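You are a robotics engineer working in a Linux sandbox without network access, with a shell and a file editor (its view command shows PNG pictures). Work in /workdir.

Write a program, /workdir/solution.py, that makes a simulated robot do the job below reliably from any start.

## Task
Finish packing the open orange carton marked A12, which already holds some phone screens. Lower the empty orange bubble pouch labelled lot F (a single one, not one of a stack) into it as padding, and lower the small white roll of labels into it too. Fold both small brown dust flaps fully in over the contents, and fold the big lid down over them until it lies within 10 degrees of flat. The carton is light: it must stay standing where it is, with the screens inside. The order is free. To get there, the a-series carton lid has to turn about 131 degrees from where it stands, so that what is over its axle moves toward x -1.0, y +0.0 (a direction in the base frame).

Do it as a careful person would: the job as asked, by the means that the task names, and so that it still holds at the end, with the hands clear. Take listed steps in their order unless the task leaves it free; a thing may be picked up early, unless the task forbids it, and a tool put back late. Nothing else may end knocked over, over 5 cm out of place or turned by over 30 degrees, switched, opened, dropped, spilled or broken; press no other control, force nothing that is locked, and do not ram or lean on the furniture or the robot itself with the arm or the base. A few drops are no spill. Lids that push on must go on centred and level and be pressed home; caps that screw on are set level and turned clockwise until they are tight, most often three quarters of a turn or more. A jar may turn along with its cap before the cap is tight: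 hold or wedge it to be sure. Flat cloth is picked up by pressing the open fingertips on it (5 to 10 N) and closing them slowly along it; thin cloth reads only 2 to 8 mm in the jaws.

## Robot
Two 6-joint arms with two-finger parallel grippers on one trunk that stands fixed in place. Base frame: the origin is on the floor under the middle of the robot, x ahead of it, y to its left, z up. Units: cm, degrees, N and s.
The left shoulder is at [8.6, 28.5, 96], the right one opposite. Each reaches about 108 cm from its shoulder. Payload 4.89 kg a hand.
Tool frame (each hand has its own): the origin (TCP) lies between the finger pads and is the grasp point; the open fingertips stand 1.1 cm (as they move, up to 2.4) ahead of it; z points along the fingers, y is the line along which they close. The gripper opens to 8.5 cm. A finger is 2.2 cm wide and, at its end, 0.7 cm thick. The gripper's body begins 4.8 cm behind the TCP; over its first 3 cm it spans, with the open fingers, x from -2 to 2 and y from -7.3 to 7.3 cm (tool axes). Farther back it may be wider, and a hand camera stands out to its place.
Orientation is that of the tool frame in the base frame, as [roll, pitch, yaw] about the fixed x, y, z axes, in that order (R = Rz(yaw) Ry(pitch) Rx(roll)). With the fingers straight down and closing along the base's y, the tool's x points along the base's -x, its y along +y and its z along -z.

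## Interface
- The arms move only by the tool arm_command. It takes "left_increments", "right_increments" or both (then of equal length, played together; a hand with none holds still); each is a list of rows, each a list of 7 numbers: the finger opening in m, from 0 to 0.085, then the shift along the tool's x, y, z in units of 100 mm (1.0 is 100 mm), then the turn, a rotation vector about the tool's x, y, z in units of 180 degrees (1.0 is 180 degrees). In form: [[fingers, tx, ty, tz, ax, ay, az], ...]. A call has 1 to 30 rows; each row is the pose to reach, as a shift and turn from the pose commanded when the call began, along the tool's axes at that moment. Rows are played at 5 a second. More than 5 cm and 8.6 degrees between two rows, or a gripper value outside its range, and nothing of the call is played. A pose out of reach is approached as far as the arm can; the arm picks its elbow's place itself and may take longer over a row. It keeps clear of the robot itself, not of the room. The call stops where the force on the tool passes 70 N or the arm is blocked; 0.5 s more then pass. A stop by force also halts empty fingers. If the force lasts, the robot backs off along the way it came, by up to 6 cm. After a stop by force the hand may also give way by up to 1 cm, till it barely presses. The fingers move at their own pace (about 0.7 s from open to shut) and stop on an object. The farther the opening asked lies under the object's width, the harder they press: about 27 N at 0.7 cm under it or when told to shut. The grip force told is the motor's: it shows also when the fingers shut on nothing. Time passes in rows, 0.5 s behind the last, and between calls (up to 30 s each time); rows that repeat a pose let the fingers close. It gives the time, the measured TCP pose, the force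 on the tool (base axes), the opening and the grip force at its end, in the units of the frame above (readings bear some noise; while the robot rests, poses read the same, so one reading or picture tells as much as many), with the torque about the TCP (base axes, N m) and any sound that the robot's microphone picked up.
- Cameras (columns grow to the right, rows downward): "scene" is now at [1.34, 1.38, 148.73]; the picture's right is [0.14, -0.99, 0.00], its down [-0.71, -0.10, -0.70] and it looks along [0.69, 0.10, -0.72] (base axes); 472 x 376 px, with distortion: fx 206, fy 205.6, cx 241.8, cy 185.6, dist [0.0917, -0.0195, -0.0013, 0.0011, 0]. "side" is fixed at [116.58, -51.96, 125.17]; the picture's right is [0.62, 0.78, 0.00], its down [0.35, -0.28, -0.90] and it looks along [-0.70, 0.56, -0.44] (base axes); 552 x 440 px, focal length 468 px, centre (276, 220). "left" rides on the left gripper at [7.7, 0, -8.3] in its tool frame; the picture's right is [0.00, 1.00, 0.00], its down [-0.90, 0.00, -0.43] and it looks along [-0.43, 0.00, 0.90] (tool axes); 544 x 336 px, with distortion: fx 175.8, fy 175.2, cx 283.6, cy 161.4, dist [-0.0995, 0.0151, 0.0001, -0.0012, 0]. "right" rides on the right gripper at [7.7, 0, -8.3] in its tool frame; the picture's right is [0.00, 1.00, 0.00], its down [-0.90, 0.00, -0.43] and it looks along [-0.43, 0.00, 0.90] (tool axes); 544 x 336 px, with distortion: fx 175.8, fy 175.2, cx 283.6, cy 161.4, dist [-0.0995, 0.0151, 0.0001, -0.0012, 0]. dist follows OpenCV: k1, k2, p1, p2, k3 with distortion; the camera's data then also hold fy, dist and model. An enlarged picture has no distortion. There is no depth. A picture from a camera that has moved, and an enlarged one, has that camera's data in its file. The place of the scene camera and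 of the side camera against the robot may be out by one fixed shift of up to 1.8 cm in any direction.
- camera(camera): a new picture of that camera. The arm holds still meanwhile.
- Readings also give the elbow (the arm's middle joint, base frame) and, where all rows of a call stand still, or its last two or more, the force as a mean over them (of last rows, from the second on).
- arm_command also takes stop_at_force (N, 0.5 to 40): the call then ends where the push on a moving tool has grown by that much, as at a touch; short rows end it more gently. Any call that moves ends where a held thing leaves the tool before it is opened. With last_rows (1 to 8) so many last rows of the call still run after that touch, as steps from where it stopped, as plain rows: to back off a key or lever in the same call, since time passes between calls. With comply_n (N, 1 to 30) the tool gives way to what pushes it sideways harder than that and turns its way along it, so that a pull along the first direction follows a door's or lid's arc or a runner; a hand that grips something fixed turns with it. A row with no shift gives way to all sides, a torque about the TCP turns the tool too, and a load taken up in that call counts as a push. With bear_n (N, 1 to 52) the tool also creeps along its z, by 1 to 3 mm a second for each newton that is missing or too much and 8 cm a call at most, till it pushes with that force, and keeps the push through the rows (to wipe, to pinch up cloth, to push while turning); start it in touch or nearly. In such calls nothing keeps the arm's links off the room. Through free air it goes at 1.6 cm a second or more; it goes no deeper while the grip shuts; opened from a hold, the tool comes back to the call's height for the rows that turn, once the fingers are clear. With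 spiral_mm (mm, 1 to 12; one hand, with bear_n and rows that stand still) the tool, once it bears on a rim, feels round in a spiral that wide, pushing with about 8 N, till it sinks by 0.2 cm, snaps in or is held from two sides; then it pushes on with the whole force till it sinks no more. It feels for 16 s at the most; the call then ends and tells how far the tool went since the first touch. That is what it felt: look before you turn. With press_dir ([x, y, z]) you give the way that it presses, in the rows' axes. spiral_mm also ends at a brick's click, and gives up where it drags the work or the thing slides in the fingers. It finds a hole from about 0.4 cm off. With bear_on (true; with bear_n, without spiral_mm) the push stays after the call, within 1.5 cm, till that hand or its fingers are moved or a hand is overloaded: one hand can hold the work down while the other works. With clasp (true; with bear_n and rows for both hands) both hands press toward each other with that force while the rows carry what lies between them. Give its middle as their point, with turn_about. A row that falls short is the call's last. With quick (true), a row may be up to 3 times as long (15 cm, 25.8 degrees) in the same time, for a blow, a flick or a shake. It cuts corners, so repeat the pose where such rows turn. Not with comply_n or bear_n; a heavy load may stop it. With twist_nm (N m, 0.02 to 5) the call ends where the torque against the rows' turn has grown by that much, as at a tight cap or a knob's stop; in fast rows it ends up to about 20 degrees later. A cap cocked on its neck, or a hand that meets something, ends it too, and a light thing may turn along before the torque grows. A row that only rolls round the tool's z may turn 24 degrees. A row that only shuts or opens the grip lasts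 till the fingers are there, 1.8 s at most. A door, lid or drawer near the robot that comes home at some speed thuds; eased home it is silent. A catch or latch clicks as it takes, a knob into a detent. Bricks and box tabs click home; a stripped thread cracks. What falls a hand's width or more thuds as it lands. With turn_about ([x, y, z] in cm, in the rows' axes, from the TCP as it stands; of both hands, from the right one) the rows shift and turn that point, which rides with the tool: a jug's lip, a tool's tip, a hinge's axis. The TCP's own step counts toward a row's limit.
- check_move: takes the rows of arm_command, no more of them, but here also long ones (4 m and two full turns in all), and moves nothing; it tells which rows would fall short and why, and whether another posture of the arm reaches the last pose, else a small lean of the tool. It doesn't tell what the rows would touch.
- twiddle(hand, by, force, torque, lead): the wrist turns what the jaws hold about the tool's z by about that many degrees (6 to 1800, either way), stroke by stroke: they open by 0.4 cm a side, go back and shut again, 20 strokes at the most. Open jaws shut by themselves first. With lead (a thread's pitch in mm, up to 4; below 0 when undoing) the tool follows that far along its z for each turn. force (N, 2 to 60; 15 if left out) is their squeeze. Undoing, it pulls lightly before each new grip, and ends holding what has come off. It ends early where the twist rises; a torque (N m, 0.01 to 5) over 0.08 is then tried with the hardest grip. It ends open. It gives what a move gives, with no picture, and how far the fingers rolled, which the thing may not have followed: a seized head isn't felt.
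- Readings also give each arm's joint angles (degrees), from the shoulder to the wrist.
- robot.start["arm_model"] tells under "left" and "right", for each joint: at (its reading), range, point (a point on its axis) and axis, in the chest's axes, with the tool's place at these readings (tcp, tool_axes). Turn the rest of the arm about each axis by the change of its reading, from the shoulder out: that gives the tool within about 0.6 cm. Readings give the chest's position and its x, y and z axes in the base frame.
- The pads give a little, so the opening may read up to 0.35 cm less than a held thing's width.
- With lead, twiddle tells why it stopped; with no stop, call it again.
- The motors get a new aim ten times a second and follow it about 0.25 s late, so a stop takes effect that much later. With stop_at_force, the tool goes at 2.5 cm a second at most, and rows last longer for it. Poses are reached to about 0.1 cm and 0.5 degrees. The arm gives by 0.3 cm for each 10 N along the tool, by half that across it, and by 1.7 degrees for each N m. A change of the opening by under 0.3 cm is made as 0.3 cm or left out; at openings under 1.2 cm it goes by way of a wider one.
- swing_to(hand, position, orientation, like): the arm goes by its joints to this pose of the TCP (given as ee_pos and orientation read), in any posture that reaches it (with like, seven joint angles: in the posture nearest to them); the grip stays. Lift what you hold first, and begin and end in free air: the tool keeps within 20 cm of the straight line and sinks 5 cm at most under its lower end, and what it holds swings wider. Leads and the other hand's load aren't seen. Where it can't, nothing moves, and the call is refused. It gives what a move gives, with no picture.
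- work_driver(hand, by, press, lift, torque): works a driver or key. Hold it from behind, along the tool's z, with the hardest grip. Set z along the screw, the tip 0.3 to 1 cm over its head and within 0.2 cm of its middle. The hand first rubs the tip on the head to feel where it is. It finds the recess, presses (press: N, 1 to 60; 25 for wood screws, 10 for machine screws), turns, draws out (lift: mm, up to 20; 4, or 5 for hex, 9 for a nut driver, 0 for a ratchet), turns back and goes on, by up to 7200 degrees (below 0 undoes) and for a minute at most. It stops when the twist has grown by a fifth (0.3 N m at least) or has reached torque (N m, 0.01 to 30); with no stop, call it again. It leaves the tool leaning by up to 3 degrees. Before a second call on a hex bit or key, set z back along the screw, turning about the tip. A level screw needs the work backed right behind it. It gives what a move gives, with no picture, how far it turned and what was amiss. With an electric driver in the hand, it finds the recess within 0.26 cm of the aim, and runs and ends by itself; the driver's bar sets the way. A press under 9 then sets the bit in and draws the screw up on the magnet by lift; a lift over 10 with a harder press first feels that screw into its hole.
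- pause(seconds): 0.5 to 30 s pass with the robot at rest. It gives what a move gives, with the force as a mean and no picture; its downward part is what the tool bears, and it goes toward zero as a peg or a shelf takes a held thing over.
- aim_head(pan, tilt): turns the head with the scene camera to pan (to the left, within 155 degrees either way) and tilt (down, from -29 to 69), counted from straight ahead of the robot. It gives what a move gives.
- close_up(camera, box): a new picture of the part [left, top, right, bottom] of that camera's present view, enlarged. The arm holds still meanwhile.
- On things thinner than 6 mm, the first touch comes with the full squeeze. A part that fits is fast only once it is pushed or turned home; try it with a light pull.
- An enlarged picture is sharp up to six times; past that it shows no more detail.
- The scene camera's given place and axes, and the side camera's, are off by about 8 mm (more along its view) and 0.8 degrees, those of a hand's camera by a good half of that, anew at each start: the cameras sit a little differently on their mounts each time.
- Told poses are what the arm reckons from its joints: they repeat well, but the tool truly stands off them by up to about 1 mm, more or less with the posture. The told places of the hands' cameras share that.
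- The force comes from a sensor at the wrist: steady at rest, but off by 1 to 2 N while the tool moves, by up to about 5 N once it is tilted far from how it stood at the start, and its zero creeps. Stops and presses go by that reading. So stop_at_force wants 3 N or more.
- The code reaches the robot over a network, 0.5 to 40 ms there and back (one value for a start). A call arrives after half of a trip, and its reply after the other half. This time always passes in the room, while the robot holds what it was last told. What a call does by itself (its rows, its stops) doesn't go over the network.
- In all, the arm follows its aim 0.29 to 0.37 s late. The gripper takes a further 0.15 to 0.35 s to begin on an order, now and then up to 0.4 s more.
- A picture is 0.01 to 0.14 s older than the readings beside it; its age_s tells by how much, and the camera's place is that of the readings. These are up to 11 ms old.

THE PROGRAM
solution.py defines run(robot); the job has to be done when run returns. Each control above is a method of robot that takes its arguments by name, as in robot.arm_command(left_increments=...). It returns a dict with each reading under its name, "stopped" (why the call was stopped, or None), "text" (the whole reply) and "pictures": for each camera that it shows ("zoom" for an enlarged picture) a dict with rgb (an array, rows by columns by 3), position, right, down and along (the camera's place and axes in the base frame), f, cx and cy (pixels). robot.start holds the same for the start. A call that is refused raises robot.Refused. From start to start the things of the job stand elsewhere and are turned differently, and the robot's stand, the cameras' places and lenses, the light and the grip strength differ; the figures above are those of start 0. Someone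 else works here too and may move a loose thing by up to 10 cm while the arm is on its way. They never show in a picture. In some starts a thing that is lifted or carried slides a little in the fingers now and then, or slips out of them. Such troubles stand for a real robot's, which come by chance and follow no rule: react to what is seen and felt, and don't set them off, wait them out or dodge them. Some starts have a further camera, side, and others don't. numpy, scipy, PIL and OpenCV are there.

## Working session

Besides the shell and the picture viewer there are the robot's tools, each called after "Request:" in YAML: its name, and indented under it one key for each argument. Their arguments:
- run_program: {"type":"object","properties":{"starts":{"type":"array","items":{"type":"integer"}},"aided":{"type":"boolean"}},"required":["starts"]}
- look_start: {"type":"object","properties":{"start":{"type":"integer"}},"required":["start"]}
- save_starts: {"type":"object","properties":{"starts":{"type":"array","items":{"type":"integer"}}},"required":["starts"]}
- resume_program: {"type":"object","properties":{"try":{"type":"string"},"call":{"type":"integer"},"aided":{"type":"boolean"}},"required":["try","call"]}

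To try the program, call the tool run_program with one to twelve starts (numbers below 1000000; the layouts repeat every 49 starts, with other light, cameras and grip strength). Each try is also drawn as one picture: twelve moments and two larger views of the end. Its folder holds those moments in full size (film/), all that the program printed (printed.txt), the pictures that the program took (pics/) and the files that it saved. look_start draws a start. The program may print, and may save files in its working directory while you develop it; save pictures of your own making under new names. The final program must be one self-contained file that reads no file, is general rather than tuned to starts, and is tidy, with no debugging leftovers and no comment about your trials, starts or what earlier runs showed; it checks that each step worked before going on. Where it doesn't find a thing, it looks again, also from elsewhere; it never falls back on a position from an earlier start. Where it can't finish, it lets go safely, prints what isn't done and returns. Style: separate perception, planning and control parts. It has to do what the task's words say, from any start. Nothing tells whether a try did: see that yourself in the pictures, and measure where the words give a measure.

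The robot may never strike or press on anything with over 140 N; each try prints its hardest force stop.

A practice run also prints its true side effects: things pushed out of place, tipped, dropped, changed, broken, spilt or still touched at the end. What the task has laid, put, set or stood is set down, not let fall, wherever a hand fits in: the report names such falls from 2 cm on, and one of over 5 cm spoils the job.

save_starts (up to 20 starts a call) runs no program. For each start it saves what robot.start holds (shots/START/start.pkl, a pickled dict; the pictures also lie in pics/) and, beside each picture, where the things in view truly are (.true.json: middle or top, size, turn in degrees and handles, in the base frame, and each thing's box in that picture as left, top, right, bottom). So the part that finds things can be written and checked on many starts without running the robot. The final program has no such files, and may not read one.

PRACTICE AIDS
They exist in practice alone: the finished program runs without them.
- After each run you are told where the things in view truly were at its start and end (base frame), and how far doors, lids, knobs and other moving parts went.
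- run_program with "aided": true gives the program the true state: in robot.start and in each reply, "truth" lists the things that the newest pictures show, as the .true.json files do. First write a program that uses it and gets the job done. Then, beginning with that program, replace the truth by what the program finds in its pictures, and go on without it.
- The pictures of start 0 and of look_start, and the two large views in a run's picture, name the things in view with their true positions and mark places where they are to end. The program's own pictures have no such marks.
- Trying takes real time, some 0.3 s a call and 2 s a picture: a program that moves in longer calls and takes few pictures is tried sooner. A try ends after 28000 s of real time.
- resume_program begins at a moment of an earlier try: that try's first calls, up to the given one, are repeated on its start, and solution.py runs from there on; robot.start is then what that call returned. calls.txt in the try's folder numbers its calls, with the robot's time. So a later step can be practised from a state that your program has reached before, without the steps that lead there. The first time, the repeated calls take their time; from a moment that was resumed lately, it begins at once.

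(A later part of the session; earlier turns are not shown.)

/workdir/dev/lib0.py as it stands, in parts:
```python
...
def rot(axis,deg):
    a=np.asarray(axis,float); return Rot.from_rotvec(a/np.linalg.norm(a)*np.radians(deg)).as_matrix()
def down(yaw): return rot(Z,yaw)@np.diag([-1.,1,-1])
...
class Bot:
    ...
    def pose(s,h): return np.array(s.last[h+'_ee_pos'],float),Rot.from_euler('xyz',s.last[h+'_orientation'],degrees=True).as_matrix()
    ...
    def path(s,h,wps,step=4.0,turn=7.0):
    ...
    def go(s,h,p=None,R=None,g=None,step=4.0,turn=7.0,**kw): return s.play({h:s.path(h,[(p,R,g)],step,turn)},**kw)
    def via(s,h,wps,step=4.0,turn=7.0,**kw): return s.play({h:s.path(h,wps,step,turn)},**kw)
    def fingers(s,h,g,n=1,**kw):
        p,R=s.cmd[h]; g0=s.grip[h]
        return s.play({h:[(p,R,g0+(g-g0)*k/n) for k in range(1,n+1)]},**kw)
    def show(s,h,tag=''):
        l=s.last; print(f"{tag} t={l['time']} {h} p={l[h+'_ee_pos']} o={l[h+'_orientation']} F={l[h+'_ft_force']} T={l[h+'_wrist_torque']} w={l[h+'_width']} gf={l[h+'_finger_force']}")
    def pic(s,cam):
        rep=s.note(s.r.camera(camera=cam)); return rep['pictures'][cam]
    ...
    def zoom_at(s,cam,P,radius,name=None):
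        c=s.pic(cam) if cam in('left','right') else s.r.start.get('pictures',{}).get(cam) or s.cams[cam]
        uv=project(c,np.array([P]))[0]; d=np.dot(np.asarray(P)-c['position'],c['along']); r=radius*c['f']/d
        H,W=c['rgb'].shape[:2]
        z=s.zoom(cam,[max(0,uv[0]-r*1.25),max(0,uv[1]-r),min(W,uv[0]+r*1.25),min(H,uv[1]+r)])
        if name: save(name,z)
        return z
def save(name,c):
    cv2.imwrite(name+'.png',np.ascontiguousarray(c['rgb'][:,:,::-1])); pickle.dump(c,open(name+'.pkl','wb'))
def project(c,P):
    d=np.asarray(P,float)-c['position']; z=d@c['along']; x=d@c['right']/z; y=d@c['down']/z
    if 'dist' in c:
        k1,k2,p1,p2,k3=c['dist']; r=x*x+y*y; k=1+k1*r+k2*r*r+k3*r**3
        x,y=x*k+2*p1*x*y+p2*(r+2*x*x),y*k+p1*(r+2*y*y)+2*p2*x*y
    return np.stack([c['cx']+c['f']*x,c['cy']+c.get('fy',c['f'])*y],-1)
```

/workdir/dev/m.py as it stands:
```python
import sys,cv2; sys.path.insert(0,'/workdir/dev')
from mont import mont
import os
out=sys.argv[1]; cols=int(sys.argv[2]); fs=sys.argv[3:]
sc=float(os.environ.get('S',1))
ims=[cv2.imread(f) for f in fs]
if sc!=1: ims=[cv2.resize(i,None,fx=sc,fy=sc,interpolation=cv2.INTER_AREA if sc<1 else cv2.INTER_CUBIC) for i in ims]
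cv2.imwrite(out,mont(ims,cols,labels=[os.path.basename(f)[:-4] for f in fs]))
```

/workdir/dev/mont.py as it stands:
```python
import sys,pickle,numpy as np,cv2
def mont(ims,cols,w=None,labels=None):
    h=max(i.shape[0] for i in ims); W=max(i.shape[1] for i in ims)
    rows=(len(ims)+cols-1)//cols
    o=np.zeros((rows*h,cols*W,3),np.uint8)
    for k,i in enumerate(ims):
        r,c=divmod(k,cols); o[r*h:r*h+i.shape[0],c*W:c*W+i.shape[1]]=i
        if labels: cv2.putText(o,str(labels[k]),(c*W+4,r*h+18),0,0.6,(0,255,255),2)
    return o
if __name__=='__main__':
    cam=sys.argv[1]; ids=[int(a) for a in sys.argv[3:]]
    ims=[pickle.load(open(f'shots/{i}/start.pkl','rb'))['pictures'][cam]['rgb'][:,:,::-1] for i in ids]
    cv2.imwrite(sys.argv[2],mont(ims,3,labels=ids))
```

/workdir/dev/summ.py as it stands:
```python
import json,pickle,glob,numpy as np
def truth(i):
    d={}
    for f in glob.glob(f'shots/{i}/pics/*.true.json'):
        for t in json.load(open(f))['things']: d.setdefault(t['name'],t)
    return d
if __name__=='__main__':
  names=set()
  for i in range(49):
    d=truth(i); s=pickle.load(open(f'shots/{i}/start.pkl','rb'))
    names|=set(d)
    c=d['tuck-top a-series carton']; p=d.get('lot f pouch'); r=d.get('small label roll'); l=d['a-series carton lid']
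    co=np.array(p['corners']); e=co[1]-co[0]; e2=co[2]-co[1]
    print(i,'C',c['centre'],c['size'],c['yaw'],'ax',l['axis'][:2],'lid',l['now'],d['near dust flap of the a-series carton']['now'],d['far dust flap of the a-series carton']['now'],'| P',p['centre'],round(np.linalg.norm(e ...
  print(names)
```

```bash
cd /workdir; cat > dev/ovg.py <<'E'
import sys,glob; sys.path.insert(0,'dev')
from lib0 import *; from mont import mont
R_=sorted(glob.glob('runs/*'))[-1]; ims=[]
for k in range(4):
    c=pickle.load(open(f'{R_}/g{k}.pkl','rb')); p,R=c['hand']
    ys,zs=np.meshgrid(np.arange(-11,11,0.04),np.arange(-17,4,0.04))
    ax=R[:,1] if k<3 else R[:,0]
    P=p+ys[...,None]*ax+zs[...,None]*R[:,2]
    uv=project(c,P.reshape(-1,3)).reshape(*ys.shape,2).astype(np.float32)
    im=cv2.remap(np.ascontiguousarray(c['rgb'][:,:,::-1]),uv[...,0],uv[...,1],cv2.INTER_CUBIC); im=(255*(im/255.)**0.6).astype(np.uint8)
    for a in range(-10,11,2): cv2.line(im,(int((a+11)*25),0),(int((a+11)*25),600),(0,200,0) if a else (0,0,255),1)
    for a in range(-16,4,2): cv2.line(im,(0,int((a+17)*25)),(600,int((a+17)*25)),(0,200,0) if a else (0,0,255),1)
    ims.append(im)
ims.append(cv2.imread(f'{R_}/f0.png'))
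cv2.imwrite('v/a.png',mont(ims,3))
E
python3 dev/ovg.py
```

```text
(no output)
```

View /workdir/v/a.png

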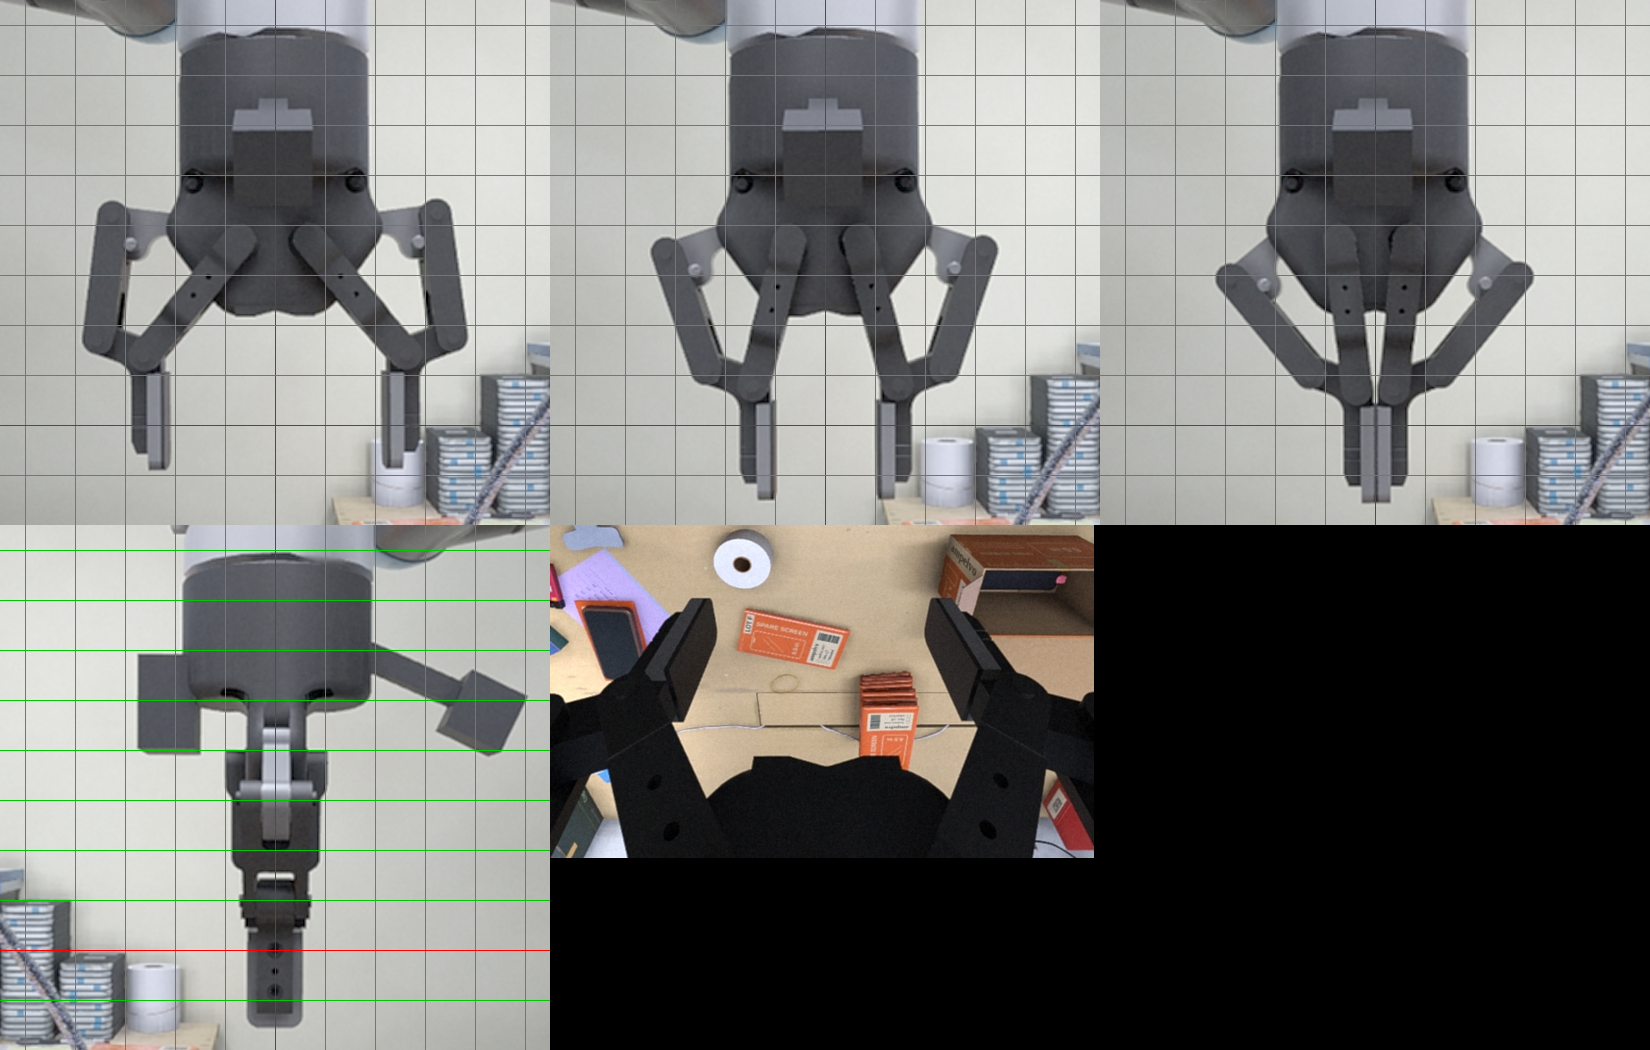

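```bash
mkdir -p /workdir/src; cd /workdir; cat > src/10_model.py <<'E'
"""Pack the open carton: lay the pouch and the label roll in it, fold both dust flaps, shut the lid.

Parts, in this order: models (what the things and the robot look like), perception (pictures to
places), planning (places to hand paths), control (hand paths to robot calls) and the job itself.
Units are cm, degrees and N, in the robot's base frame.
"""
import heapq
import itertools
from dataclasses import dataclass, field, replace
from typing import NamedTuple

import cv2
import numpy as np
from scipy.optimize import least_squares
from scipy.spatial.transform import Rotation

# ======================================================================================
# Models
# ======================================================================================

X, Y, Z = np.eye(3)

BENCH_Z = 75.0

CARTON_WIDTH, CARTON_LENGTH, CARTON_HEIGHT = 10.2, 19.1, 10.3
RIM_Z = BENCH_Z + CARTON_HEIGHT
SCREENS_Z = BENCH_Z + 1.5
CARD = 0.2
LID_LENGTH, TUCK_LENGTH, TUCK_ANGLE = 9.85, 2.0, 18.0
FLAP_LENGTH, FLAP_WIDTH = 4.45, 9.4

POUCH_WIDTH, POUCH_LENGTH, POUCH_HEIGHT = 9.4, 18.2, 0.8
ROLL_RADIUS, ROLL_HEIGHT, CORE_RADIUS = 4.0, 3.6, 1.2

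# The lamp's gooseneck and head, from the point of the bench under its clamp.
LAMP_NECK = np.array([[0.0, 0.0, 2.4], [0.4, 0.0, 5.0], [1.5, 1.0, 12.0], [3.9, 5.3, 20.0],
                      [7.1, 12.7, 29.0], [11.8, 22.5, 38.0], [16.0, 26.7, 45.0],
                      [18.4, 26.9, 51.0], [19.4, 25.8, 54.3], [19.7, 22.3, 55.0]])
LAMP_NECK_RADIUS = 0.7
LAMP_BALLS = np.array([[22.0, 17.5, 53.3, 6.0], [1.5, 0.0, 0.0, 5.5]])

OPEN = 8.5
PAD_HALF_WIDTH = 1.1


class Pose(NamedTuple):
    """The place of a tool: the TCP, and the tool's axes as columns."""
    p: np.ndarray
    R: np.ndarray

    def moved(self, shift):
        return Pose(self.p + shift, self.R)


class Plate(NamedTuple):
    """A rectangle of card; its axes are rows: along its two sides, then its outer normal."""
    middle: np.ndarray
    axes: np.ndarray
    half: np.ndarray

    def local(self, points):
        return (points - self.middle) @ self.axes.T

    def distance(self, points):
        beyond = np.abs(self.local(points)) - self.half
        return np.linalg.norm(np.maximum(beyond, 0), axis=-1) + np.minimum(beyond.max(-1), 0)

    def point(self, a, b):
        """The point at a and b, which run from -1 to 1 over the two sides."""
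        return (self.middle + np.multiply.outer(a, self.half[0] * self.axes[0])
                + np.multiply.outer(b, self.half[1] * self.axes[1]))


def unit(v):
    return v / np.linalg.norm(v, axis=-1, keepdims=True)


def wrap(degrees):
    return (degrees + 180) % 360 - 180


def heading(yaw):
    return np.array([np.cos(np.radians(yaw)), np.sin(np.radians(yaw)), 0.0])


def bearing(v):
    return np.degrees(np.arctan2(v[..., 1], v[..., 0]))


def turn(axis, degrees):
    return Rotation.from_rotvec(np.multiply.outer(np.radians(degrees), axis)).as_matrix()


def angle_between(A, B):
    return np.degrees(np.arccos(np.clip((np.sum(A * B) - 1) / 2, -1, 1)))


def hand_axes(yaw, tilt=0.0, side=0.0):
    """Fingers down with the camera looking toward yaw, then leant over the camera and sideways."""
    return turn(Z, yaw) @ np.diag([-1.0, 1.0, -1.0]) @ turn(Y, -tilt) @ turn(X, side)


def fingertip_reach(opening):
    """How far the fingertips stand ahead of the TCP; they swing back as they open."""
    return np.sqrt(5.7 ** 2 - (opening / 2 - 0.6) ** 2) - 3.3


def chain(points, spacing):
    """Evenly spaced points along a polyline."""
    run = np.r_[0, np.cumsum(np.linalg.norm(np.diff(points, axis=0), axis=1))]
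    at = np.linspace(0, run[-1], int(np.ceil(run[-1] / spacing)) + 1)
    return np.stack([np.interp(at, run, column) for column in np.transpose(points)], axis=1)


def hinged_plate(hinge, outward, angle, length, width):
    """A panel on a level crease: shut it points against outward, at 90 degrees it stands up."""
    c, s = np.cos(np.radians(angle)), np.sin(np.radians(angle))
    radial, normal = s * Z - c * outward, c * Z + s * outward
    return Plate(hinge + radial * length / 2, np.array([radial, np.cross(Z, outward), normal]),
                 np.array([length, width, CARD / 2]) / 2)


@dataclass(frozen=True)
class Carton:
    """The carton; yaw points to the wall that bears the lid. Panels: two dust flaps, the lid."""
    middle: np.ndarray
    yaw: float
    angles: tuple = (140.0, 140.0, 135.0)

    LID = 2

    def with_angle(self, panel, angle):
        return replace(self, angles=self.angles[:panel] + (angle,) + self.angles[panel + 1:])

    def panel(self, index):
        if index == self.LID:
            outward = heading(self.yaw)
            hinge = self.middle + outward * CARTON_WIDTH / 2 + Z * (CARTON_HEIGHT + CARD)
            return hinged_plate(hinge, outward, self.angles[index], LID_LENGTH, CARTON_LENGTH - CARD)
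        outward = heading(self.yaw + (-90, 90)[index])
        hinge = self.middle + outward * (CARTON_LENGTH - CARD / 2) / 2 + Z * CARTON_HEIGHT
        return hinged_plate(hinge, outward, self.angles[index], FLAP_LENGTH, FLAP_WIDTH)

    def tuck(self):
        return hinged_plate(self.panel(self.LID).point(1, 0), heading(self.yaw),
                            self.angles[self.LID] - 90 + TUCK_ANGLE, TUCK_LENGTH, CARTON_LENGTH - 1)

    def walls(self):
        walls = []
        for quarter, (depth, width) in enumerate([(CARTON_WIDTH, CARTON_LENGTH),
                                                  (CARTON_LENGTH, CARTON_WIDTH)] * 2):
            outward = heading(self.yaw + 90 * quarter)
            foot = self.middle + outward * (depth - CARD / 2) / 2
            walls.append(hinged_plate(foot, outward, 90, CARTON_HEIGHT, width))
        return walls

    def plates(self):
        return [self.panel(index) for index in range(3)] + [self.tuck()] + self.walls()


@dataclass(frozen=True)
class Item:
    """A loose thing on the bench: the point under its middle and the bearing of its length."""
    middle: np.ndarray
    yaw: float = 0.0


def lamp_balls(foot, yaw):
    """The lamp as balls (x, y, z, radius)."""
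    neck = chain(LAMP_NECK, 1.5)
    balls = np.vstack([np.c_[neck, np.full(len(neck), LAMP_NECK_RADIUS)], LAMP_BALLS])
    return np.c_[balls[:, :3] @ turn(Z, yaw).T + foot, balls[:, 3]]


def finger_balls(opening):
    """Both fingers as balls in the tool frame."""
    tip, half = fingertip_reach(opening), opening / 2
    pads = [[x, s * (half + 0.35), tip - 0.4, 0.4] for s in (-1, 1) for x in (-0.7, 0, 0.7)]
    backs = [[x, s * (half + 0.7), tip - back, 0.65] for s in (-1, 1) for x in (-0.45, 0.45)
             for back in np.arange(1.1, 3.8, 0.5)]
    return np.array(pads + backs)


def body_balls(opening):
    """The gripper's links, housing and cameras as balls in the tool frame."""
    knuckle = np.array([0, opening / 2 + 2.6, fingertip_reach(opening) - 5.2])
    crank = np.array([0, 5.7 + opening / 11, -6.5 - opening / 3.6])
    link = chain(np.array([knuckle + [0, -1.7, 0.6], knuckle, crank]), 1.3)
    balls = [[x, s * y, z, 0.8] for _, y, z in link for s in (-1, 1) for x in (-0.6, 0.6)]
    balls += [[0, y, z, 2.0] for y, z in ((0, -5.0), (-1, -6.8), (1, -6.8), (-2.2, -8.6), (2.2, -8.6))]
    balls += [[x, y, -11.6, 1.2] for x, y, _ in 2.7 * np.array([heading(a) for a in range(0, 360, 45)])]
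    balls += [[8.3, 0, -10.1, 2.1], [5.5, 0, -11.7, 1.0], [-4.3, 0, -9.7, 2.0], [-4.3, 0, -11.4, 2.0]]
    return np.array(balls + [[0, 0, -14.5, 3.9]])


class Arm:
    """Closed-form kinematics of one arm in its elbow-up posture."""

    def __init__(self, name, start):
        model = start["arm_model"][name]
        points = np.array(model["point"]) + start["chest position"]
        across = np.array(model["axis"][1])

        def length_in_plane(v):
            return np.linalg.norm(v - (v @ across) * across)

        self.name = name
        self.base = points[0]
        self.upper = length_in_plane(points[3] - points[1])
        self.fore = length_in_plane(points[4] - points[3])
        self.offset = (points[5] - points[0]) @ across
        self.wrist = np.linalg.norm(points[6] - points[5] - (points[6] - points[5]) @ np.array(
            model["axis"][6]) * np.array(model["axis"][6]))
        self.tool = abs((np.array(model["tcp"]) - model["point"][5]) @ np.array(model["axis"][6]))
        self.twist_limit = model["range"][6][1]

    def azimuth(self, centre):
        """The bearing of the arm's plane when its wrist's centre is there."""
        span = centre - self.base
        ratio = self.offset / np.linalg.norm(span[..., :2], axis=-1)
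        return bearing(span) - np.degrees(np.arcsin(np.clip(ratio, -1, 1)))

    def links(self, P, R):
        """For n poses: the links as balls (n, m, 4), and how far (cm) each is from any limit."""
        pointing = R[:, :, 2]
        centre = P - self.tool * pointing
        azimuth = np.radians(self.azimuth(centre))
        ahead = np.stack([np.cos(azimuth), np.sin(azimuth), 0 * azimuth], axis=1)
        across = np.cross(Z, ahead)
        axle = np.cross(pointing, across)
        bend = np.linalg.norm(axle, axis=1)
        axle = axle / np.maximum(bend, 1e-6)[:, None]
        second = centre - self.wrist * axle
        first = second - self.offset * across
        span = np.linalg.norm(first - self.base, axis=1)
        cosine = (self.upper ** 2 + span ** 2 - self.fore ** 2) / (2 * self.upper * span)
        rise = np.arcsin((first - self.base)[:, 2] / span) + np.arccos(np.clip(cosine, -1, 1))
        elbow = self.base + self.upper * (ahead * np.cos(rise)[:, None] + Z * np.sin(rise)[:, None])
        twist = np.degrees(np.arccos(np.clip(np.sum(-R[:, :, 0] * axle, axis=1), -1, 1)))
        slack = np.min([self.upper + self.fore - span, (span - 20) / 2,
                        (self.twist_limit - twist) / 4, (bend - 0.4) * 20], axis=0)
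        inward = np.sign(self.offset) * across
        rods = [(self.base + 13.5 * inward, elbow + 13.5 * inward, 6.0, 7), (elbow, first, 4.4, 13),
                (first - 1.5 * inward, second, 4.2, 6), (second - 2 * axle, centre, 4.2, 5),
                (centre - 2 * pointing, centre + 7 * pointing, 4.1, 4)]
        balls = [np.c_[a + (b - a) * t, np.full(len(P), radius)]
                 for a, b, radius, count in rods for t in np.linspace(0, 1, count)]
        return np.stack(balls, axis=1), slack

    def lean_and_yaw(self, pose):
        """An orientation as a lean from upright and a yaw, counted the way the wrist can turn."""
        pointing = pose.R[:, 2]
        axis = np.cross(-Z, pointing)
        lean = axis / max(np.linalg.norm(axis), 1e-9) * np.arccos(np.clip(-pointing[2], -1, 1))
        yaw = bearing(-(Rotation.from_rotvec(-lean).as_matrix() @ pose.R)[:, 0])
        azimuth = self.azimuth(pose.p - self.tool * pointing)
        return lean, azimuth + wrap(yaw - azimuth)

    def between(self, a, b, step=2.0, step_angle=5.0):
        """Evenly spaced poses after a, up to b."""
        (lean_a, yaw_a), (lean_b, yaw_b) = self.lean_and_yaw(a), self.lean_and_yaw(b)
        angle = np.hypot(np.degrees(np.linalg.norm(lean_b - lean_a)), yaw_b - yaw_a)
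        count = max(1, int(np.ceil(max(np.linalg.norm(b.p - a.p) / step, angle / step_angle))))
        t = np.arange(1, count + 1) / count
        leans = Rotation.from_rotvec(lean_a + np.outer(t, lean_b - lean_a)).as_matrix()
        axes = leans @ turn(Z, yaw_a + t * (yaw_b - yaw_a)) @ hand_axes(0)
        return [Pose(a.p + share * (b.p - a.p), R) for share, R in zip(t, axes)]

    def along(self, poses, step=2.0, step_angle=5.0):
        """The given poses with evenly spaced ones between them."""
        path = [poses[0]]
        for a, b in zip(poses, poses[1:]):
            path += self.between(a, b, step, step_angle)
        return path

E
cat > dev/feas.py <<'E'
import sys,pickle; sys.path.insert(0,'dev')
exec(open('src/10_model.py').read())
from summ import truth
np.set_printoptions(precision=1,suppress=True,linewidth=170)
def place(balls,P,R): return np.concatenate([np.einsum('nij,mj->nmi',R,balls[:,:3])+P[:,None],np.broadcast_to(balls[None,:,3:],(len(P),len(balls),1))],2)
def gap(a,b): return (np.linalg.norm(a[:,:,None,:3]-b[None,None,:,:3],axis=-1)-a[:,:,None,3]-b[None,None,:,3]).min((1,2))
def ev(arm,poses,w,lamp,carton):
    P=np.array([p.p for p in poses]); R=np.array([p.R for p in poses])
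    L,sl=arm.links(P,R); B=place(body_balls(w),P,R); F=place(finger_balls(w),P,R); H=np.concatenate([B,F],1)
    lam=min(gap(L,lamp).min(),gap(B,lamp).min())
    ch=min((pl.distance(H[...,:3])-H[...,3]).min() for pl in carton.plates())
    cl=min((pl.distance(L[...,:3])-L[...,3]).min() for pl in carton.plates())
    low=(L[...,2]-L[...,3]).min()-BENCH_Z; lowb=(B[...,2]-B[...,3]).min()-BENCH_Z
    return min(sl.min()-1,lam-2.5,(ch-0.5)*3,cl-2,low-8,lowb-1.5),(sl.min(),lam,ch,cl,low,lowb)
if __name__=='__main__':
  s=pickle.load(open('shots/0/start.pkl','rb')); arms=[Arm(n,s) for n in('right','left')]
  print(vars(arms[0])); print(arms[0].links(np.array([s['right_ee_pos']]),hand_axes(0)[None])[0][0][[7,19]],s['right_elbow'])
  for i in range(49):
    d=truth(i); c=d['tuck-top a-series carton']; C=Carton(np.r_[c['centre'][:2],75],c['yaw']); P=np.r_[d['lot f pouch']['centre'][:2],75]; Rr=np.r_[d['small label roll']['centre'][:2],75]
    lamp=lamp_balls(P+[58.8-83.9,-51.3+20.5,0],0); out=[]
    for arm in arms:
        pl={}
        for t in range(-30,31,5):
          for kind,w,z in(('p',5.0,4.6),('r',8.5,5.6)):
            pl[kind,t]=max(ev(arm,[Pose(C.middle+Z*zz+heading(C.yaw+90)*a+heading(C.yaw+f)*o,hand_axes(C.yaw+f,t)) for zz in(z,z+7,z+16)],w,lamp,C)[0] for f in(0,180) for a in(-1,0,1) for o in (0,))
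        gp={t:max(ev(arm,[Pose(P+Z*zz+heading(75)*a,hand_axes(-15+f,t)) for zz in(2.6,10)],7,lamp,C)[0] for f in(0,180) for a in (0,2)) for t in range(-30,31,5)}
        gr={t:max(ev(arm,[Pose(Rr+Z*zz,hand_axes(f,t)) for zz in(2.8,10)],8.5,lamp,C)[0] for f in range(0,360,30)) for t in range(-30,31,5)}
        bp=max((min(gp[t],pl['p',t]),t) for t in gp); br=max((min(gr[t],pl['r',t]),t) for t in gr)
        out.append(f"{arm.name} pouch {bp[0]:5.1f} t{bp[1]:3d} (g {max(gp.values()):5.1f} p {max(pl['p',t] for t in gp):5.1f}) roll {br[0]:5.1f} t{br[1]:3d} (g {max(gr.values()):5.1f})")
    print(i,' | '.join(out))
E
time python3 dev/feas.py
```

```text
{'name': 'right', 'base': array([  6., -42.,  96.]), 'upper': np.float64(42.49494446446971), 'fore': np.float64(39.19821771536404), 'offset': np.float64(13.396499000000002), 'wrist': np.float64(10.000027944053153), 'tool': np.float64(24.212488000000008), 'twist_limit': 175.0}
[[  9.5 -41.1 138.3   4.4]
 [ 47.1 -31.9 132.1   4.4]] [9.4, -40.51, 138.3]
0 right pouch  -2.5 t 25 (g  -0.8 p   4.7) roll   3.6 t 15 (g   3.6) | left pouch  -0.8 t 20 (g  -0.1 p   4.7) roll   3.6 t 15 (g   3.6)
1 right pouch  -2.7 t 30 (g  -1.2 p   4.7) roll  -0.1 t 25 (g   0.3) | left pouch  -0.3 t 15 (g   0.0 p   4.7) roll   1.0 t 20 (g   3.4)
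2 right pouch  -2.7 t 30 (g  -1.7 p   2.8) roll   2.7 t 15 (g   3.6) | left pouch   0.8 t 20 (g   2.3 p   4.7) roll   3.9 t 10 (g   3.9)
3 right pouch  -2.7 t 30 (g  -1.7 p   2.8) roll   3.6 t 15 (g   3.9) | left pouch   0.8 t 20 (g   2.3 p   4.7) roll   4.0 t  5 (g   4.0)
4 right pouch  -1.9 t-25 (g  -0.2 p   4.3) roll   3.9 t 10 (g   4.0) | left pouch  -4.8 t 30 (g  -4.8 p   4.7) roll   4.0 t  5 (g   4.0)
5 right pouch  -2.7 t 30 (g  -1.2 p   4.7) roll   3.7 t 10 (g   3.7) | left pouch   1.3 t 15 (g   2.7 p   4.7) roll   3.7 t 10 (g   3.9)
6 right pouch  -2.0 t-25 (g  -0.3 p   4.7) roll   3.6 t 15 (g   3.7) | left pouch  -2.5 t-25 (g  -1.1 p   4.7) roll   2.0 t 20 (g   3.4)
7 right pouch  -3.3 t 30 (g  -1.7 p   2.6) roll   2.2 t  5 (g   3.9) | left pouch   0.8 t 20 (g   2.8 p   3.6) roll   3.9 t 10 (g   3.9)
8 right pouch  -2.3 t-25 (g  -0.7 p   2.6) roll   1.0 t 20 (g   3.3) | left pouch  -2.7 t 30 (g  -1.6 p   4.7) roll   0.1 t-25 (g   1.5)
9 right pouch  -1.9 t-25 (g  -0.2 p   4.3) roll   3.5 t 10 (g   3.6) | left pouch  -4.8 t 30 (g  -4.8 p   4.7) roll   3.4 t 10 (g   3.6)
10 right pouch  -2.7 t 30 (g  -1.7 p   2.8) roll   2.0 t 20 (g   3.4) | left pouch   0.8 t 20 (g   2.3 p   4.7) roll   4.0 t  0 (g   4.0)
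11 right pouch  -2.3 t-25 (g  -0.7 p   2.6) roll   3.0 t 15 (g   4.0) | left pouch  -2.7 t 30 (g  -1.6 p   4.7) roll   4.0 t  0 (g   4.0)
12 right pouch  -2.5 t 25 (g  -0.8 p   4.3) roll   3.9 t 10 (g   3.9) | left pouch  -0.8 t 20 (g   0.8 p   4.7) roll   4.0 t  0 (g   4.0)
13 right pouch  -2.7 t 30 (g  -1.7 p   2.8) roll   3.6 t 15 (g   4.0) | left pouch   0.8 t 20 (g   2.3 p   4.7) roll   4.0 t  0 (g   4.0)
14 right pouch  -2.5 t 25 (g  -0.8 p   4.3) roll   2.0 t 20 (g   3.4) | left pouch  -0.8 t 20 (g   0.8 p   4.7) roll   4.0 t  5 (g   4.0)
15 right pouch  -2.7 t 30 (g  -1.2 p   4.7) roll   2.0 t 20 (g   3.4) | left pouch   1.3 t 15 (g   2.7 p   4.7) roll   2.2 t 15 (g   3.6)
16 right pouch  -2.5 t 25 (g  -0.8 p   4.3) roll   3.9 t 10 (g   4.0) | left pouch  -0.8 t 20 (g   0.8 p   4.7) roll   4.0 t  0 (g   4.0)
17 right pouch  -2.7 t 30 (g  -1.7 p   2.8) roll   2.0 t 20 (g   3.4) | left pouch   0.8 t 20 (g   2.3 p   4.7) roll   2.0 t 20 (g   3.6)
18 right pouch  -2.7 t 30 (g  -1.2 p   4.7) roll   4.0 t  0 (g   4.0) | left pouch   1.3 t 15 (g   2.7 p   4.7) roll   4.0 t  0 (g   4.0)
19 right pouch  -2.0 t-25 (g  -0.3 p   4.7) roll   3.6 t 15 (g   3.7) | left pouch  -2.5 t-25 (g  -1.1 p   4.7) roll   3.9 t 10 (g   3.9)
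20 right pouch  -2.7 t 30 (g  -2.1 p   4.3) roll   1.6 t-20 (g   3.3) | left pouch   2.6 t 10 (g   3.0 p   4.7) roll   4.0 t  5 (g   4.0)
21 right pouch  -2.5 t 25 (g  -0.8 p   4.3) roll   3.9 t 10 (g   4.0) | left pouch  -0.8 t 20 (g   0.8 p   4.7) roll   4.0 t  0 (g   4.0)
22 right pouch  -2.7 t 30 (g  -1.2 p   4.7) roll   2.9 t 15 (g   3.6) | left pouch   1.3 t 15 (g   2.7 p   4.7) roll   2.9 t 15 (g   3.6)
23 right pouch  -1.9 t-25 (g  -0.2 p   4.3) roll   3.6 t 15 (g   3.7) | left pouch  -4.8 t 30 (g  -4.8 p   4.7) roll   1.3 t 20 (g   3.3)
24 right pouch  -2.7 t 30 (g  -1.2 p   4.7) roll   4.0 t  5 (g   4.0) | left pouch   1.3 t 15 (g   2.7 p   4.7) roll   4.0 t  0 (g   4.0)
25 right pouch  -2.5 t 25 (g  -0.8 p   4.3) roll   3.6 t 15 (g   3.7) | left pouch  -0.8 t 20 (g   0.8 p   4.7) roll   3.6 t 15 (g   3.7)
26 right pouch  -2.5 t 25 (g  -0.8 p   4.3) roll   3.6 t 10 (g   3.7) | left pouch  -0.8 t 20 (g   0.8 p   4.7) roll   4.0 t  5 (g   4.0)
27 right pouch  -2.5 t 25 (g  -0.8 p   4.3) roll   3.6 t 15 (g   3.7) | left pouch  -0.8 t 20 (g   0.8 p   4.7) roll   4.0 t  0 (g   4.0)
28 right pouch  -2.3 t-25 (g  -0.7 p   2.6) roll   3.0 t 15 (g   4.0) | left pouch  -2.7 t 30 (g  -1.6 p   4.7) roll   4.0 t  5 (g   4.0)
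29 right pouch  -2.0 t 25 (g  -0.4 p   4.7) roll   4.0 t  5 (g   4.0) | left pouch  -0.4 t 20 (g   1.2 p   4.7) roll   4.0 t  5 (g   4.0)
30 right pouch  -1.9 t-25 (g  -0.2 p   4.3) roll   3.9 t 10 (g   4.0) | left pouch  -4.8 t 30 (g  -4.8 p   4.7) roll   4.0 t  5 (g   4.0)
31 right pouch  -2.3 t-25 (g  -0.7 p   2.6) roll   3.0 t 15 (g   4.0) | left pouch  -2.7 t 30 (g  -1.6 p   4.7) roll   4.0 t  0 (g   4.0)
32 right pouch  -2.7 t 30 (g  -1.2 p   4.7) roll   3.1 t 15 (g   3.6) | left pouch   1.3 t 15 (g   2.7 p   4.7) roll   4.0 t  0 (g   4.0)
33 right pouch  -2.0 t 25 (g  -0.4 p   4.7) roll   3.9 t 10 (g   3.9) | left pouch  -0.4 t 20 (g   1.2 p   4.7) roll   3.9 t 10 (g   3.9)
34 right pouch  -2.7 t 30 (g  -1.7 p   2.8) roll   3.6 t 15 (g   3.9) | left pouch   0.8 t 20 (g   2.3 p   4.7) roll   4.0 t  0 (g   4.0)
35 right pouch  -4.7 t 15 (g  -1.1 p  -1.4) roll  -1.1 t-10 (g   3.7) | left pouch  -4.8 t-30 (g  -4.8 p  -2.5) roll  -2.8 t-10 (g   2.4)
36 right pouch  -2.0 t-25 (g  -0.3 p   4.7) roll   3.6 t 15 (g   3.7) | left pouch  -2.5 t-25 (g  -1.1 p   4.7) roll   4.0 t  5 (g   4.0)
37 right pouch  -2.7 t 30 (g  -1.2 p   4.7) roll   2.6 t 15 (g   3.6) | left pouch   1.3 t 15 (g   2.7 p   4.7) roll   3.6 t 15 (g   3.7)
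38 right pouch  -2.7 t 30 (g  -1.2 p   4.7) roll   3.6 t 15 (g   3.7) | left pouch   1.3 t 15 (g   2.7 p   4.7) roll   3.9 t 10 (g   3.9)
39 right pouch  -2.5 t 25 (g  -0.8 p   4.3) roll   3.4 t 15 (g   3.6) | left pouch  -0.8 t 20 (g   0.8 p   4.7) roll   4.0 t  5 (g   4.0)
40 right pouch  -2.0 t-25 (g  -0.3 p   4.7) roll   3.6 t 15 (g   3.6) | left pouch  -2.5 t-25 (g  -1.1 p   4.7) roll   3.9 t 10 (g   3.9)
41 right pouch  -2.0 t-25 (g  -0.3 p   4.7) roll   4.0 t  0 (g   4.0) | left pouch  -2.5 t-25 (g  -1.1 p   4.7) roll   4.0 t  0 (g   4.0)
42 right pouch  -2.3 t-25 (g  -0.7 p   2.6) roll   2.0 t 20 (g   3.3) | left pouch  -2.7 t 30 (g  -1.6 p   4.7) roll   1.2 t 20 (g   3.0)
43 right pouch  -2.0 t 25 (g  -0.4 p   4.7) roll   3.9 t  5 (g   3.9) | left pouch  -0.4 t 20 (g   1.2 p   4.7) roll   4.0 t  0 (g   4.0)
44 right pouch  -4.7 t 25 (g  -3.5 p   0.8) roll  -2.3 t  5 (g  -2.3) | left pouch  -4.7 t-20 (g  -3.9 p   2.1) roll  -2.3 t  5 (g  -2.3)
45 right pouch  -4.7 t-30 (g  -0.8 p  -1.1) roll  -1.1 t-10 (g   3.7) | left pouch  -2.0 t 25 (g  -2.0 p   1.5) roll   3.6 t-15 (g   3.7)
46 right pouch  -2.7 t 30 (g  -1.3 p   0.8) roll   1.6 t 20 (g   3.3) | left pouch  -1.0 t 25 (g  -0.1 p   4.7) roll   3.9 t 10 (g   3.9)
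47 right pouch  -2.7 t 30 (g  -1.3 p   0.8) roll   1.3 t 20 (g   3.3) | left pouch  -1.0 t 25 (g  -0.1 p   4.7) roll   1.3 t 20 (g   3.3)
48 right pouch  -2.5 t 25 (g  -0.8 p   4.3) roll   2.8 t 15 (g   3.6) | left pouch  -0.8 t 20 (g   0.8 p   4.7) roll   2.8 t 15 (g   3.6)
real	1m16.900s
user	1m16.231s
sys	0m0.127s
```

```bash
cd /workdir; cat > dev/e7.py <<'E'
NF,FF,LID,TUCK,CAR='near dust flap of the a-series carton','far dust flap of the a-series carton','a-series carton lid','a-series carton tuck flap','tuck-top a-series carton'
def ha(yaw,t): return down(yaw)@rot(Y,-t)
def hd(a): return np.array([np.cos(np.radians(a)),np.sin(np.radians(a)),0])
h='left'
def pp(b,tag): print(tag,b.truth['lot f pouch'],b.truth[CAR]['centre'],b.truth['small label roll']['centre'],b.truth['small label roll']['tilt'])
def top(b,C,name):
    b.go(h,b.cmd[h][0]*[1,1,0]+[0,0,100]); b.go(h,[C[0]+3,C[1],100],down(0),8.5); b.zoom_at(h,C,12,name); pp(b,name)
def pouch(b,C,t,err,zend):
    P=np.array(b.truth['lot f pouch']['centre']); co=np.array(b.truth['lot f pouch']['corners']); e=co[1]-co[2]; yaw=np.degrees(np.arctan2(e[1],e[0]))-90
    R=ha(yaw,t); G=P+[0,0,0.4]-R[:,2]*1.6+Z*1.1*np.sin(np.radians(t))+hd(yaw)*1.1*(t>3)
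    b.via(h,[(b.cmd[h][0]*[1,1,0]+[0,0,102],None,7),(G+Z*24,R,7),(G+Z*1.2,R,7)])
    b.go(h,G-Z*1.5,step=0.3,stop_at_force=5); b.show(h,'touch'); print(G)
    b.fingers(h,0,n=12,bear_n=7,press_dir=(R.T@-Z).tolist()); b.show(h,'pinch'); G=b.cmd[h][0]
    b.go(h,G+Z*19,step=2); b.show(h,'lift'); b.zoom_at('side',b.cmd[h][0]-Z*3,9,'p1'); save('p1h',b.pic(h)); pp(b,'hang')
    off=rot(Z,-yaw)@(G-P)*[1,1,0]; Q=np.array([C[0]+err,C[1],97])+off
    b.go(h,Q,ha(0,t))
    b.go(h,Q*[1,1,0]+Z*87,step=1); b.zoom_at('side',C+Z*5,9,'p2'); pp(b,'half')
    b.go(h,Q*[1,1,0]+Z*zend,step=0.5,stop_at_force=4); b.show(h,'down'); b.zoom_at('side',C+Z*5,9,'p3'); pp(b,'down')
    b.fingers(h,7,n=6); pp(b,'open')
    top(b,C,'p4')
def roll(b,C,t):
    Rr=np.array(b.truth['small label roll']['centre']); R=ha(-20,t); G=Rr+Z*0.3
    b.via(h,[(b.cmd[h][0]*[1,1,0]+[0,0,102],None,8.5),(G+Z*24,R,8.5),(G+Z*5,R,8.5)])
    b.go(h,G,step=0.5,stop_at_force=5); b.show(h,'around')
    b.fingers(h,7.2); b.show(h,'grip')
    b.go(h,G+Z*19,step=2); b.show(h,'lift'); save('r1h',b.pic(h))
    Q=np.array([C[0],C[1],96]); b.go(h,Q,ha(0,t)); b.go(h,Q-Z*12,step=2)
    b.go(h,Q-Z*20,step=0.3,stop_at_force=4); b.show(h,'down'); b.zoom_at('side',C+Z*5,9,'r3'); pp(b,'down')
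    b.fingers(h,8.5); top(b,C,'r4')
def run(robot):
    b=Bot(robot); T=b.truth; C=np.array(T[CAR]['centre'])
    b.go('right',[35,-55,110],down(0))
    if ORDER: roll(b,C,10); pouch(b,C,25,-0.4,83.0)
    else: pouch(b,C,18,-0.4,79.6); roll(b,C,10)
E
(echo ORDER=0; cat dev/lib0.py dev/e7.py) > solution.py
```

```text
(no output)
```

Request:
run_program:
  starts: [20]
  aided: true

```text
start 20: the program ran to its end; ended at 54 s after 31 calls; force stops 0; side effects: none; picture: runs/011_start20/film.png
truly, at the start (base frame, cm): lot f pouch middle [78.9, -15.5, 75.4]; tuck-top a-series carton middle [70.0, 15.0, 80.1], turned 0.0 degrees; small label roll middle [65.9, -13.0, 76.8], turned -59.0 degrees; near dust flap of the a-series carton middle [69.9, 3.7, 86.7], turned to 142.1 degrees (shut 0.0, open 150.0); far dust flap of the a-series carton middle [69.9, 26.3, 86.7], turned to 142.1 degrees (shut 0.0, open 150.0); a-series carton lid middle [78.7, 15.0, 88.9], turned to 135.4 degrees (shut 0.0, open 175.0); a-series carton tuck flap middle [81.6, 15.0, 93.3], turned to 18.0 degrees (shut 4.0, open 90.0); protective film middle [70.1, 15.4, 76.5], its own corners [[66.5, 7.1, 76.4], [73.5, 7.1, 76.5], [73.5, 22.9, 76.5], [66.5, 22.9, 76.4]], 100% lying open; lot f phone screen middle [70.0, 15.0, 76.3], turned 0.0 degrees
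truly, at the end (base frame, cm): lot f pouch middle [70.0, 14.8, 77.5]; tuck-top a-series carton middle [70.0, 15.0, 80.1], turned 0.0 degrees; small label roll middle [61.4, -15.6, 76.8], turned -63.0 degrees; near dust flap of the a-series carton middle [69.9, 3.7, 86.7], turned to 142.2 degrees (shut 0.0, open 150.0); far dust flap of the a-series carton middle [69.9, 26.3, 86.7], turned to 142.2 degrees (shut 0.0, open 150.0); a-series carton lid middle [78.7, 15.0, 88.9], turned to 135.7 degrees (shut 0.0, open 175.0); a-series carton tuck flap middle [81.7, 15.0, 93.3], turned to 18.0 degrees (shut 4.0, open 90.0); protective film middle [70.1, 15.3, 76.4], its own corners [[66.6, 7.1, 76.4], [73.5, 7.1, 76.4], [73.5, 22.8, 76.4], [66.6, 22.8, 76.4]], 100% lying open; lot f phone screen middle [70.0, 15.0, 76.3], turned 0.0 degrees; microfibre cloth middle [84.4, 28.7, 75.1], its own corners [[77.5, 35.2, 75.1], [78.1, 22.4, 75.2], [90.9, 22.5, 75.1], [90.3, 35.3, 75.3]], 100% lying open; bubble pouch middle [96.0, 1.2, 82.1]; bubble pouch middle [96.3, 1.3, 81.2]; bubble pouch middle [96.2, 1.5, 80.3]; bubble pouch middle [95.9, 1.4, 79.5]; bubble pouch middle [96.2, 1.9, 78.7]; bubble pouch middle [95.9, 1.7, 77.9]
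truly, parts that move: near dust flap of the a-series carton turns from 0 (shut) to 150 (open) degrees: 142.1 at the start, 142.1 to 142.2 on the way, 142.2 at the end; far dust flap of the a-series carton turns from 0 (shut) to 150 (open) degrees: 142.1 at the start, 142.1 to 142.2 on the way, 142.2 at the end; a-series carton lid turns from 0 (shut) to 175 (open) degrees: 135.4 at the start, 135.4 to 135.7 on the way, 135.7 at the end; a-series carton tuck flap turns from 4 (shut) to 90 (open) degrees: 18 at the start, 18 to 18 on the way, 18 at the end; left cable hatch turns from -1 (shut) to 100 (open) degrees: -0.6 at the start, -0.6 to -0.6 on the way, -0.6 at the end
'corners': [[84.3, -12.2, 90.5], [75.3, -10.1, 91.3], [72.2, -18.2, 91.5], [80.1, -22.7, 90.5]], 'top_z': 97.7} [70.0, 15.0, 80.1] [65.9, -13.0, 76.8] 0
half {'name': 'lot f pouch', 'centre': [69.9, 14.8, 83.2], 'corners': [[73.1, 9.2, 79.5], [74.3, 19.5, 80.5], [65.2, 19.9, 81.8], [65.2, 9.5, 83.0]], 'top_z': 87.6} [70.0, 15.0, 80.1] [65.9, -13.0, 76.8] 0
  stopped: stopped in row 15 (left hand): the force on the tool changed by as much as was asked; the commanded pose now lies on the row's line, as far along as the tool got
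down t=26.3 left p=[70.33, 15.01, 79.64] o=[-179.9, 18.1, 179.6] F=[-0.1, -0.6, 3.1] T=[0.08, -0.03, -0.04] w=0.89 gf=26.2
down {'name': 'lot f pouch', 'centre': [69.9, 14.8, 77.4], 'corners': [[73.5, 7.9, 77.0], [74.4, 20.5, 76.9], [65.2, 20.3, 77.3], [65.2, 9.9, 79.0]], 'top_z': 80.6} [70.0, 15.0, 80.1] [65.9, -13.0, 76.8] 0
open {'name': 'lot f pouch', 'centre': [70.0, 14.9, 77.6], 'corners': [[74.6, 7.1, 77.5], [74.6, 21.9, 77.7], [65.4, 22.3, 78.0], [65.3, 7.2, 78.0]], 'top_z': 79.8} [70.0, 15.0, 80.1] [65.9, -13.0, 76.8] 0
p4 {'name': 'lot f pouch', 'centre': [70.0, 14.9, 77.6], 'corners': [[74.6, 7.1, 77.5], [74.6, 21.9, 77.7], [65.4, 22.3, 78.0], [65.3, 7.2, 78.0]], 'top_z': 79.8} [70.0, 15.0, 80.1] [65.9, -13.0, 76.8] 0
  stopped: stopped in row 6 (left hand): the force on the tool changed by as much as was asked; the commanded pose now lies on the row's line, as far along as the tool got
around t=37.5 left p=[65.98, -12.98, 79.9] o=[-180.0, 9.8, 160.2] F=[0.3, 0.0, 0.6] T=[0.05, 0.05, 0.0] w=8.51 gf=0.1
grip t=38.7 left p=[66.03, -13.07, 80.25] o=[-179.4, 9.9, 160.3] F=[0.2, -1.0, 6.6] T=[-0.18, 0.21, 0.0] w=7.33 gf=2.1
lift t=41.1 left p=[65.93, -13.04, 96.15] o=[-180.0, 9.8, 160.2] F=[0.5, -0.7, 0.0] T=[0.11, 0.05, 0.02] w=7.22 gf=0.2
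  stopped: stopped in row 21 (left hand): the force on the tool changed by as much as was asked; the commanded pose now lies on the row's line, as far along as the tool got
down t=49.9 left p=[70.05, 15.01, 78.61] o=[-180.0, 10.0, 180.0] F=[0.3, -0.6, 2.2] T=[0.1, 0.05, 0.01] w=7.25 gf=0.6
down {'name': 'lot f pouch', 'centre': [70.0, 14.8, 77.4], 'corners': [[74.6, 7.0, 77.5], [74.6, 21.9, 77.5], [65.4, 22.4, 77.6], [65.2, 7.2, 77.4]], 'top_z': 79.5} [70.0, 15.0, 80.1] [61.4, -15.6, 76.8] 0
r4 {'name': 'lot f pouch', 'centre': [70.0, 14.8, 77.5], 'corners': [[74.6, 7.0, 77.4], [74.7, 21.9, 77.5], [65.4, 22.4, 78.0], [65.3, 7.1, 77.9]], 'top_z': 79.8} [70.0, 15.0, 80.1] [61.4, -15.6, 76.8] 0
```

```bash
cd /workdir; R=$(ls -d runs/*| tail -1); head -c 1500 $R/printed.txt;  python3 dev/m.py v/a.png 3 $R/p1.png $R/p1h.png $R/p2.png $R/p3.png $R/p4.png $R/r1h.png $R/r3.png $R/r4.png
```

```text
  stopped: stopped in row 8 (left hand): the force on the tool changed by as much as was asked; the commanded pose now lies on the row's line, as far along as the tool got
touch t=10.5 left p=[79.48, -15.69, 77.35] o=[-179.8, 18.1, 165.3] F=[-0.5, -1.3, 2.5] T=[0.13, -0.03, 0.05] w=7.03 gf=0.3
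[ 79.49 -15.66  77.66]
pinch t=14.5 left p=[79.48, -15.68, 78.14] o=[-179.9, 18.0, 165.3] F=[0.0, -0.7, 7.7] T=[0.09, 0.1, 0.03] w=0.89 gf=27.1
lift t=17.1 left p=[79.43, -15.67, 96.75] o=[-179.9, 17.9, 165.2] F=[0.2, -0.8, 0.0] T=[0.12, 0.02, 0.01] w=0.89 gf=27.0
hang {'name': 'lot f pouch', 'centre': [78.8, -15.8, 93.2], 'corners': [[84.3, -12.2, 90.5], [75.3, -10.1, 91.3], [72.2, -18.2, 91.5], [80.1, -22.7, 90.5]], 'top_z': 97.7} [70.0, 15.0, 80.1] [65.9, -13.0, 76.8] 0
half {'name': 'lot f pouch', 'centre': [69.9, 14.8, 83.2], 'corners': [[73.1, 9.2, 79.5], [74.3, 19.5, 80.5], [65.2, 19.9, 81.8], [65.2, 9.5, 83.0]], 'top_z': 87.6} [70.0, 15.0, 80.1] [65.9, -13.0, 76.8] 0
  stopped: stopped in row 15 (left hand): the force on the tool changed by as much as was asked; the commanded pose now lies on the row's line, as far along as the tool got
down t=26.3 left p=[70.33, 15.01, 79.64] o=[-179.9, 18.1, 179.6] F=[-0.1, -0.6, 3.1] T=[0.08, -0.03, -0.04] w=0.89 gf=26.2
down {'name': 'lot f pouch', 'centre': [69.9, 14.8, 77.4], 'corners': [[73.5, 7.9, 77.0], [74.4, 20.5, 76.9], [65.2, 20.3, 77.3], [65.2, 9.9, 79.0]], 'top_z': 80.6} [70.0, 15.0, 80.1] [65.9, -13.0, 76.8] 0
open {'name': 'lot 
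```

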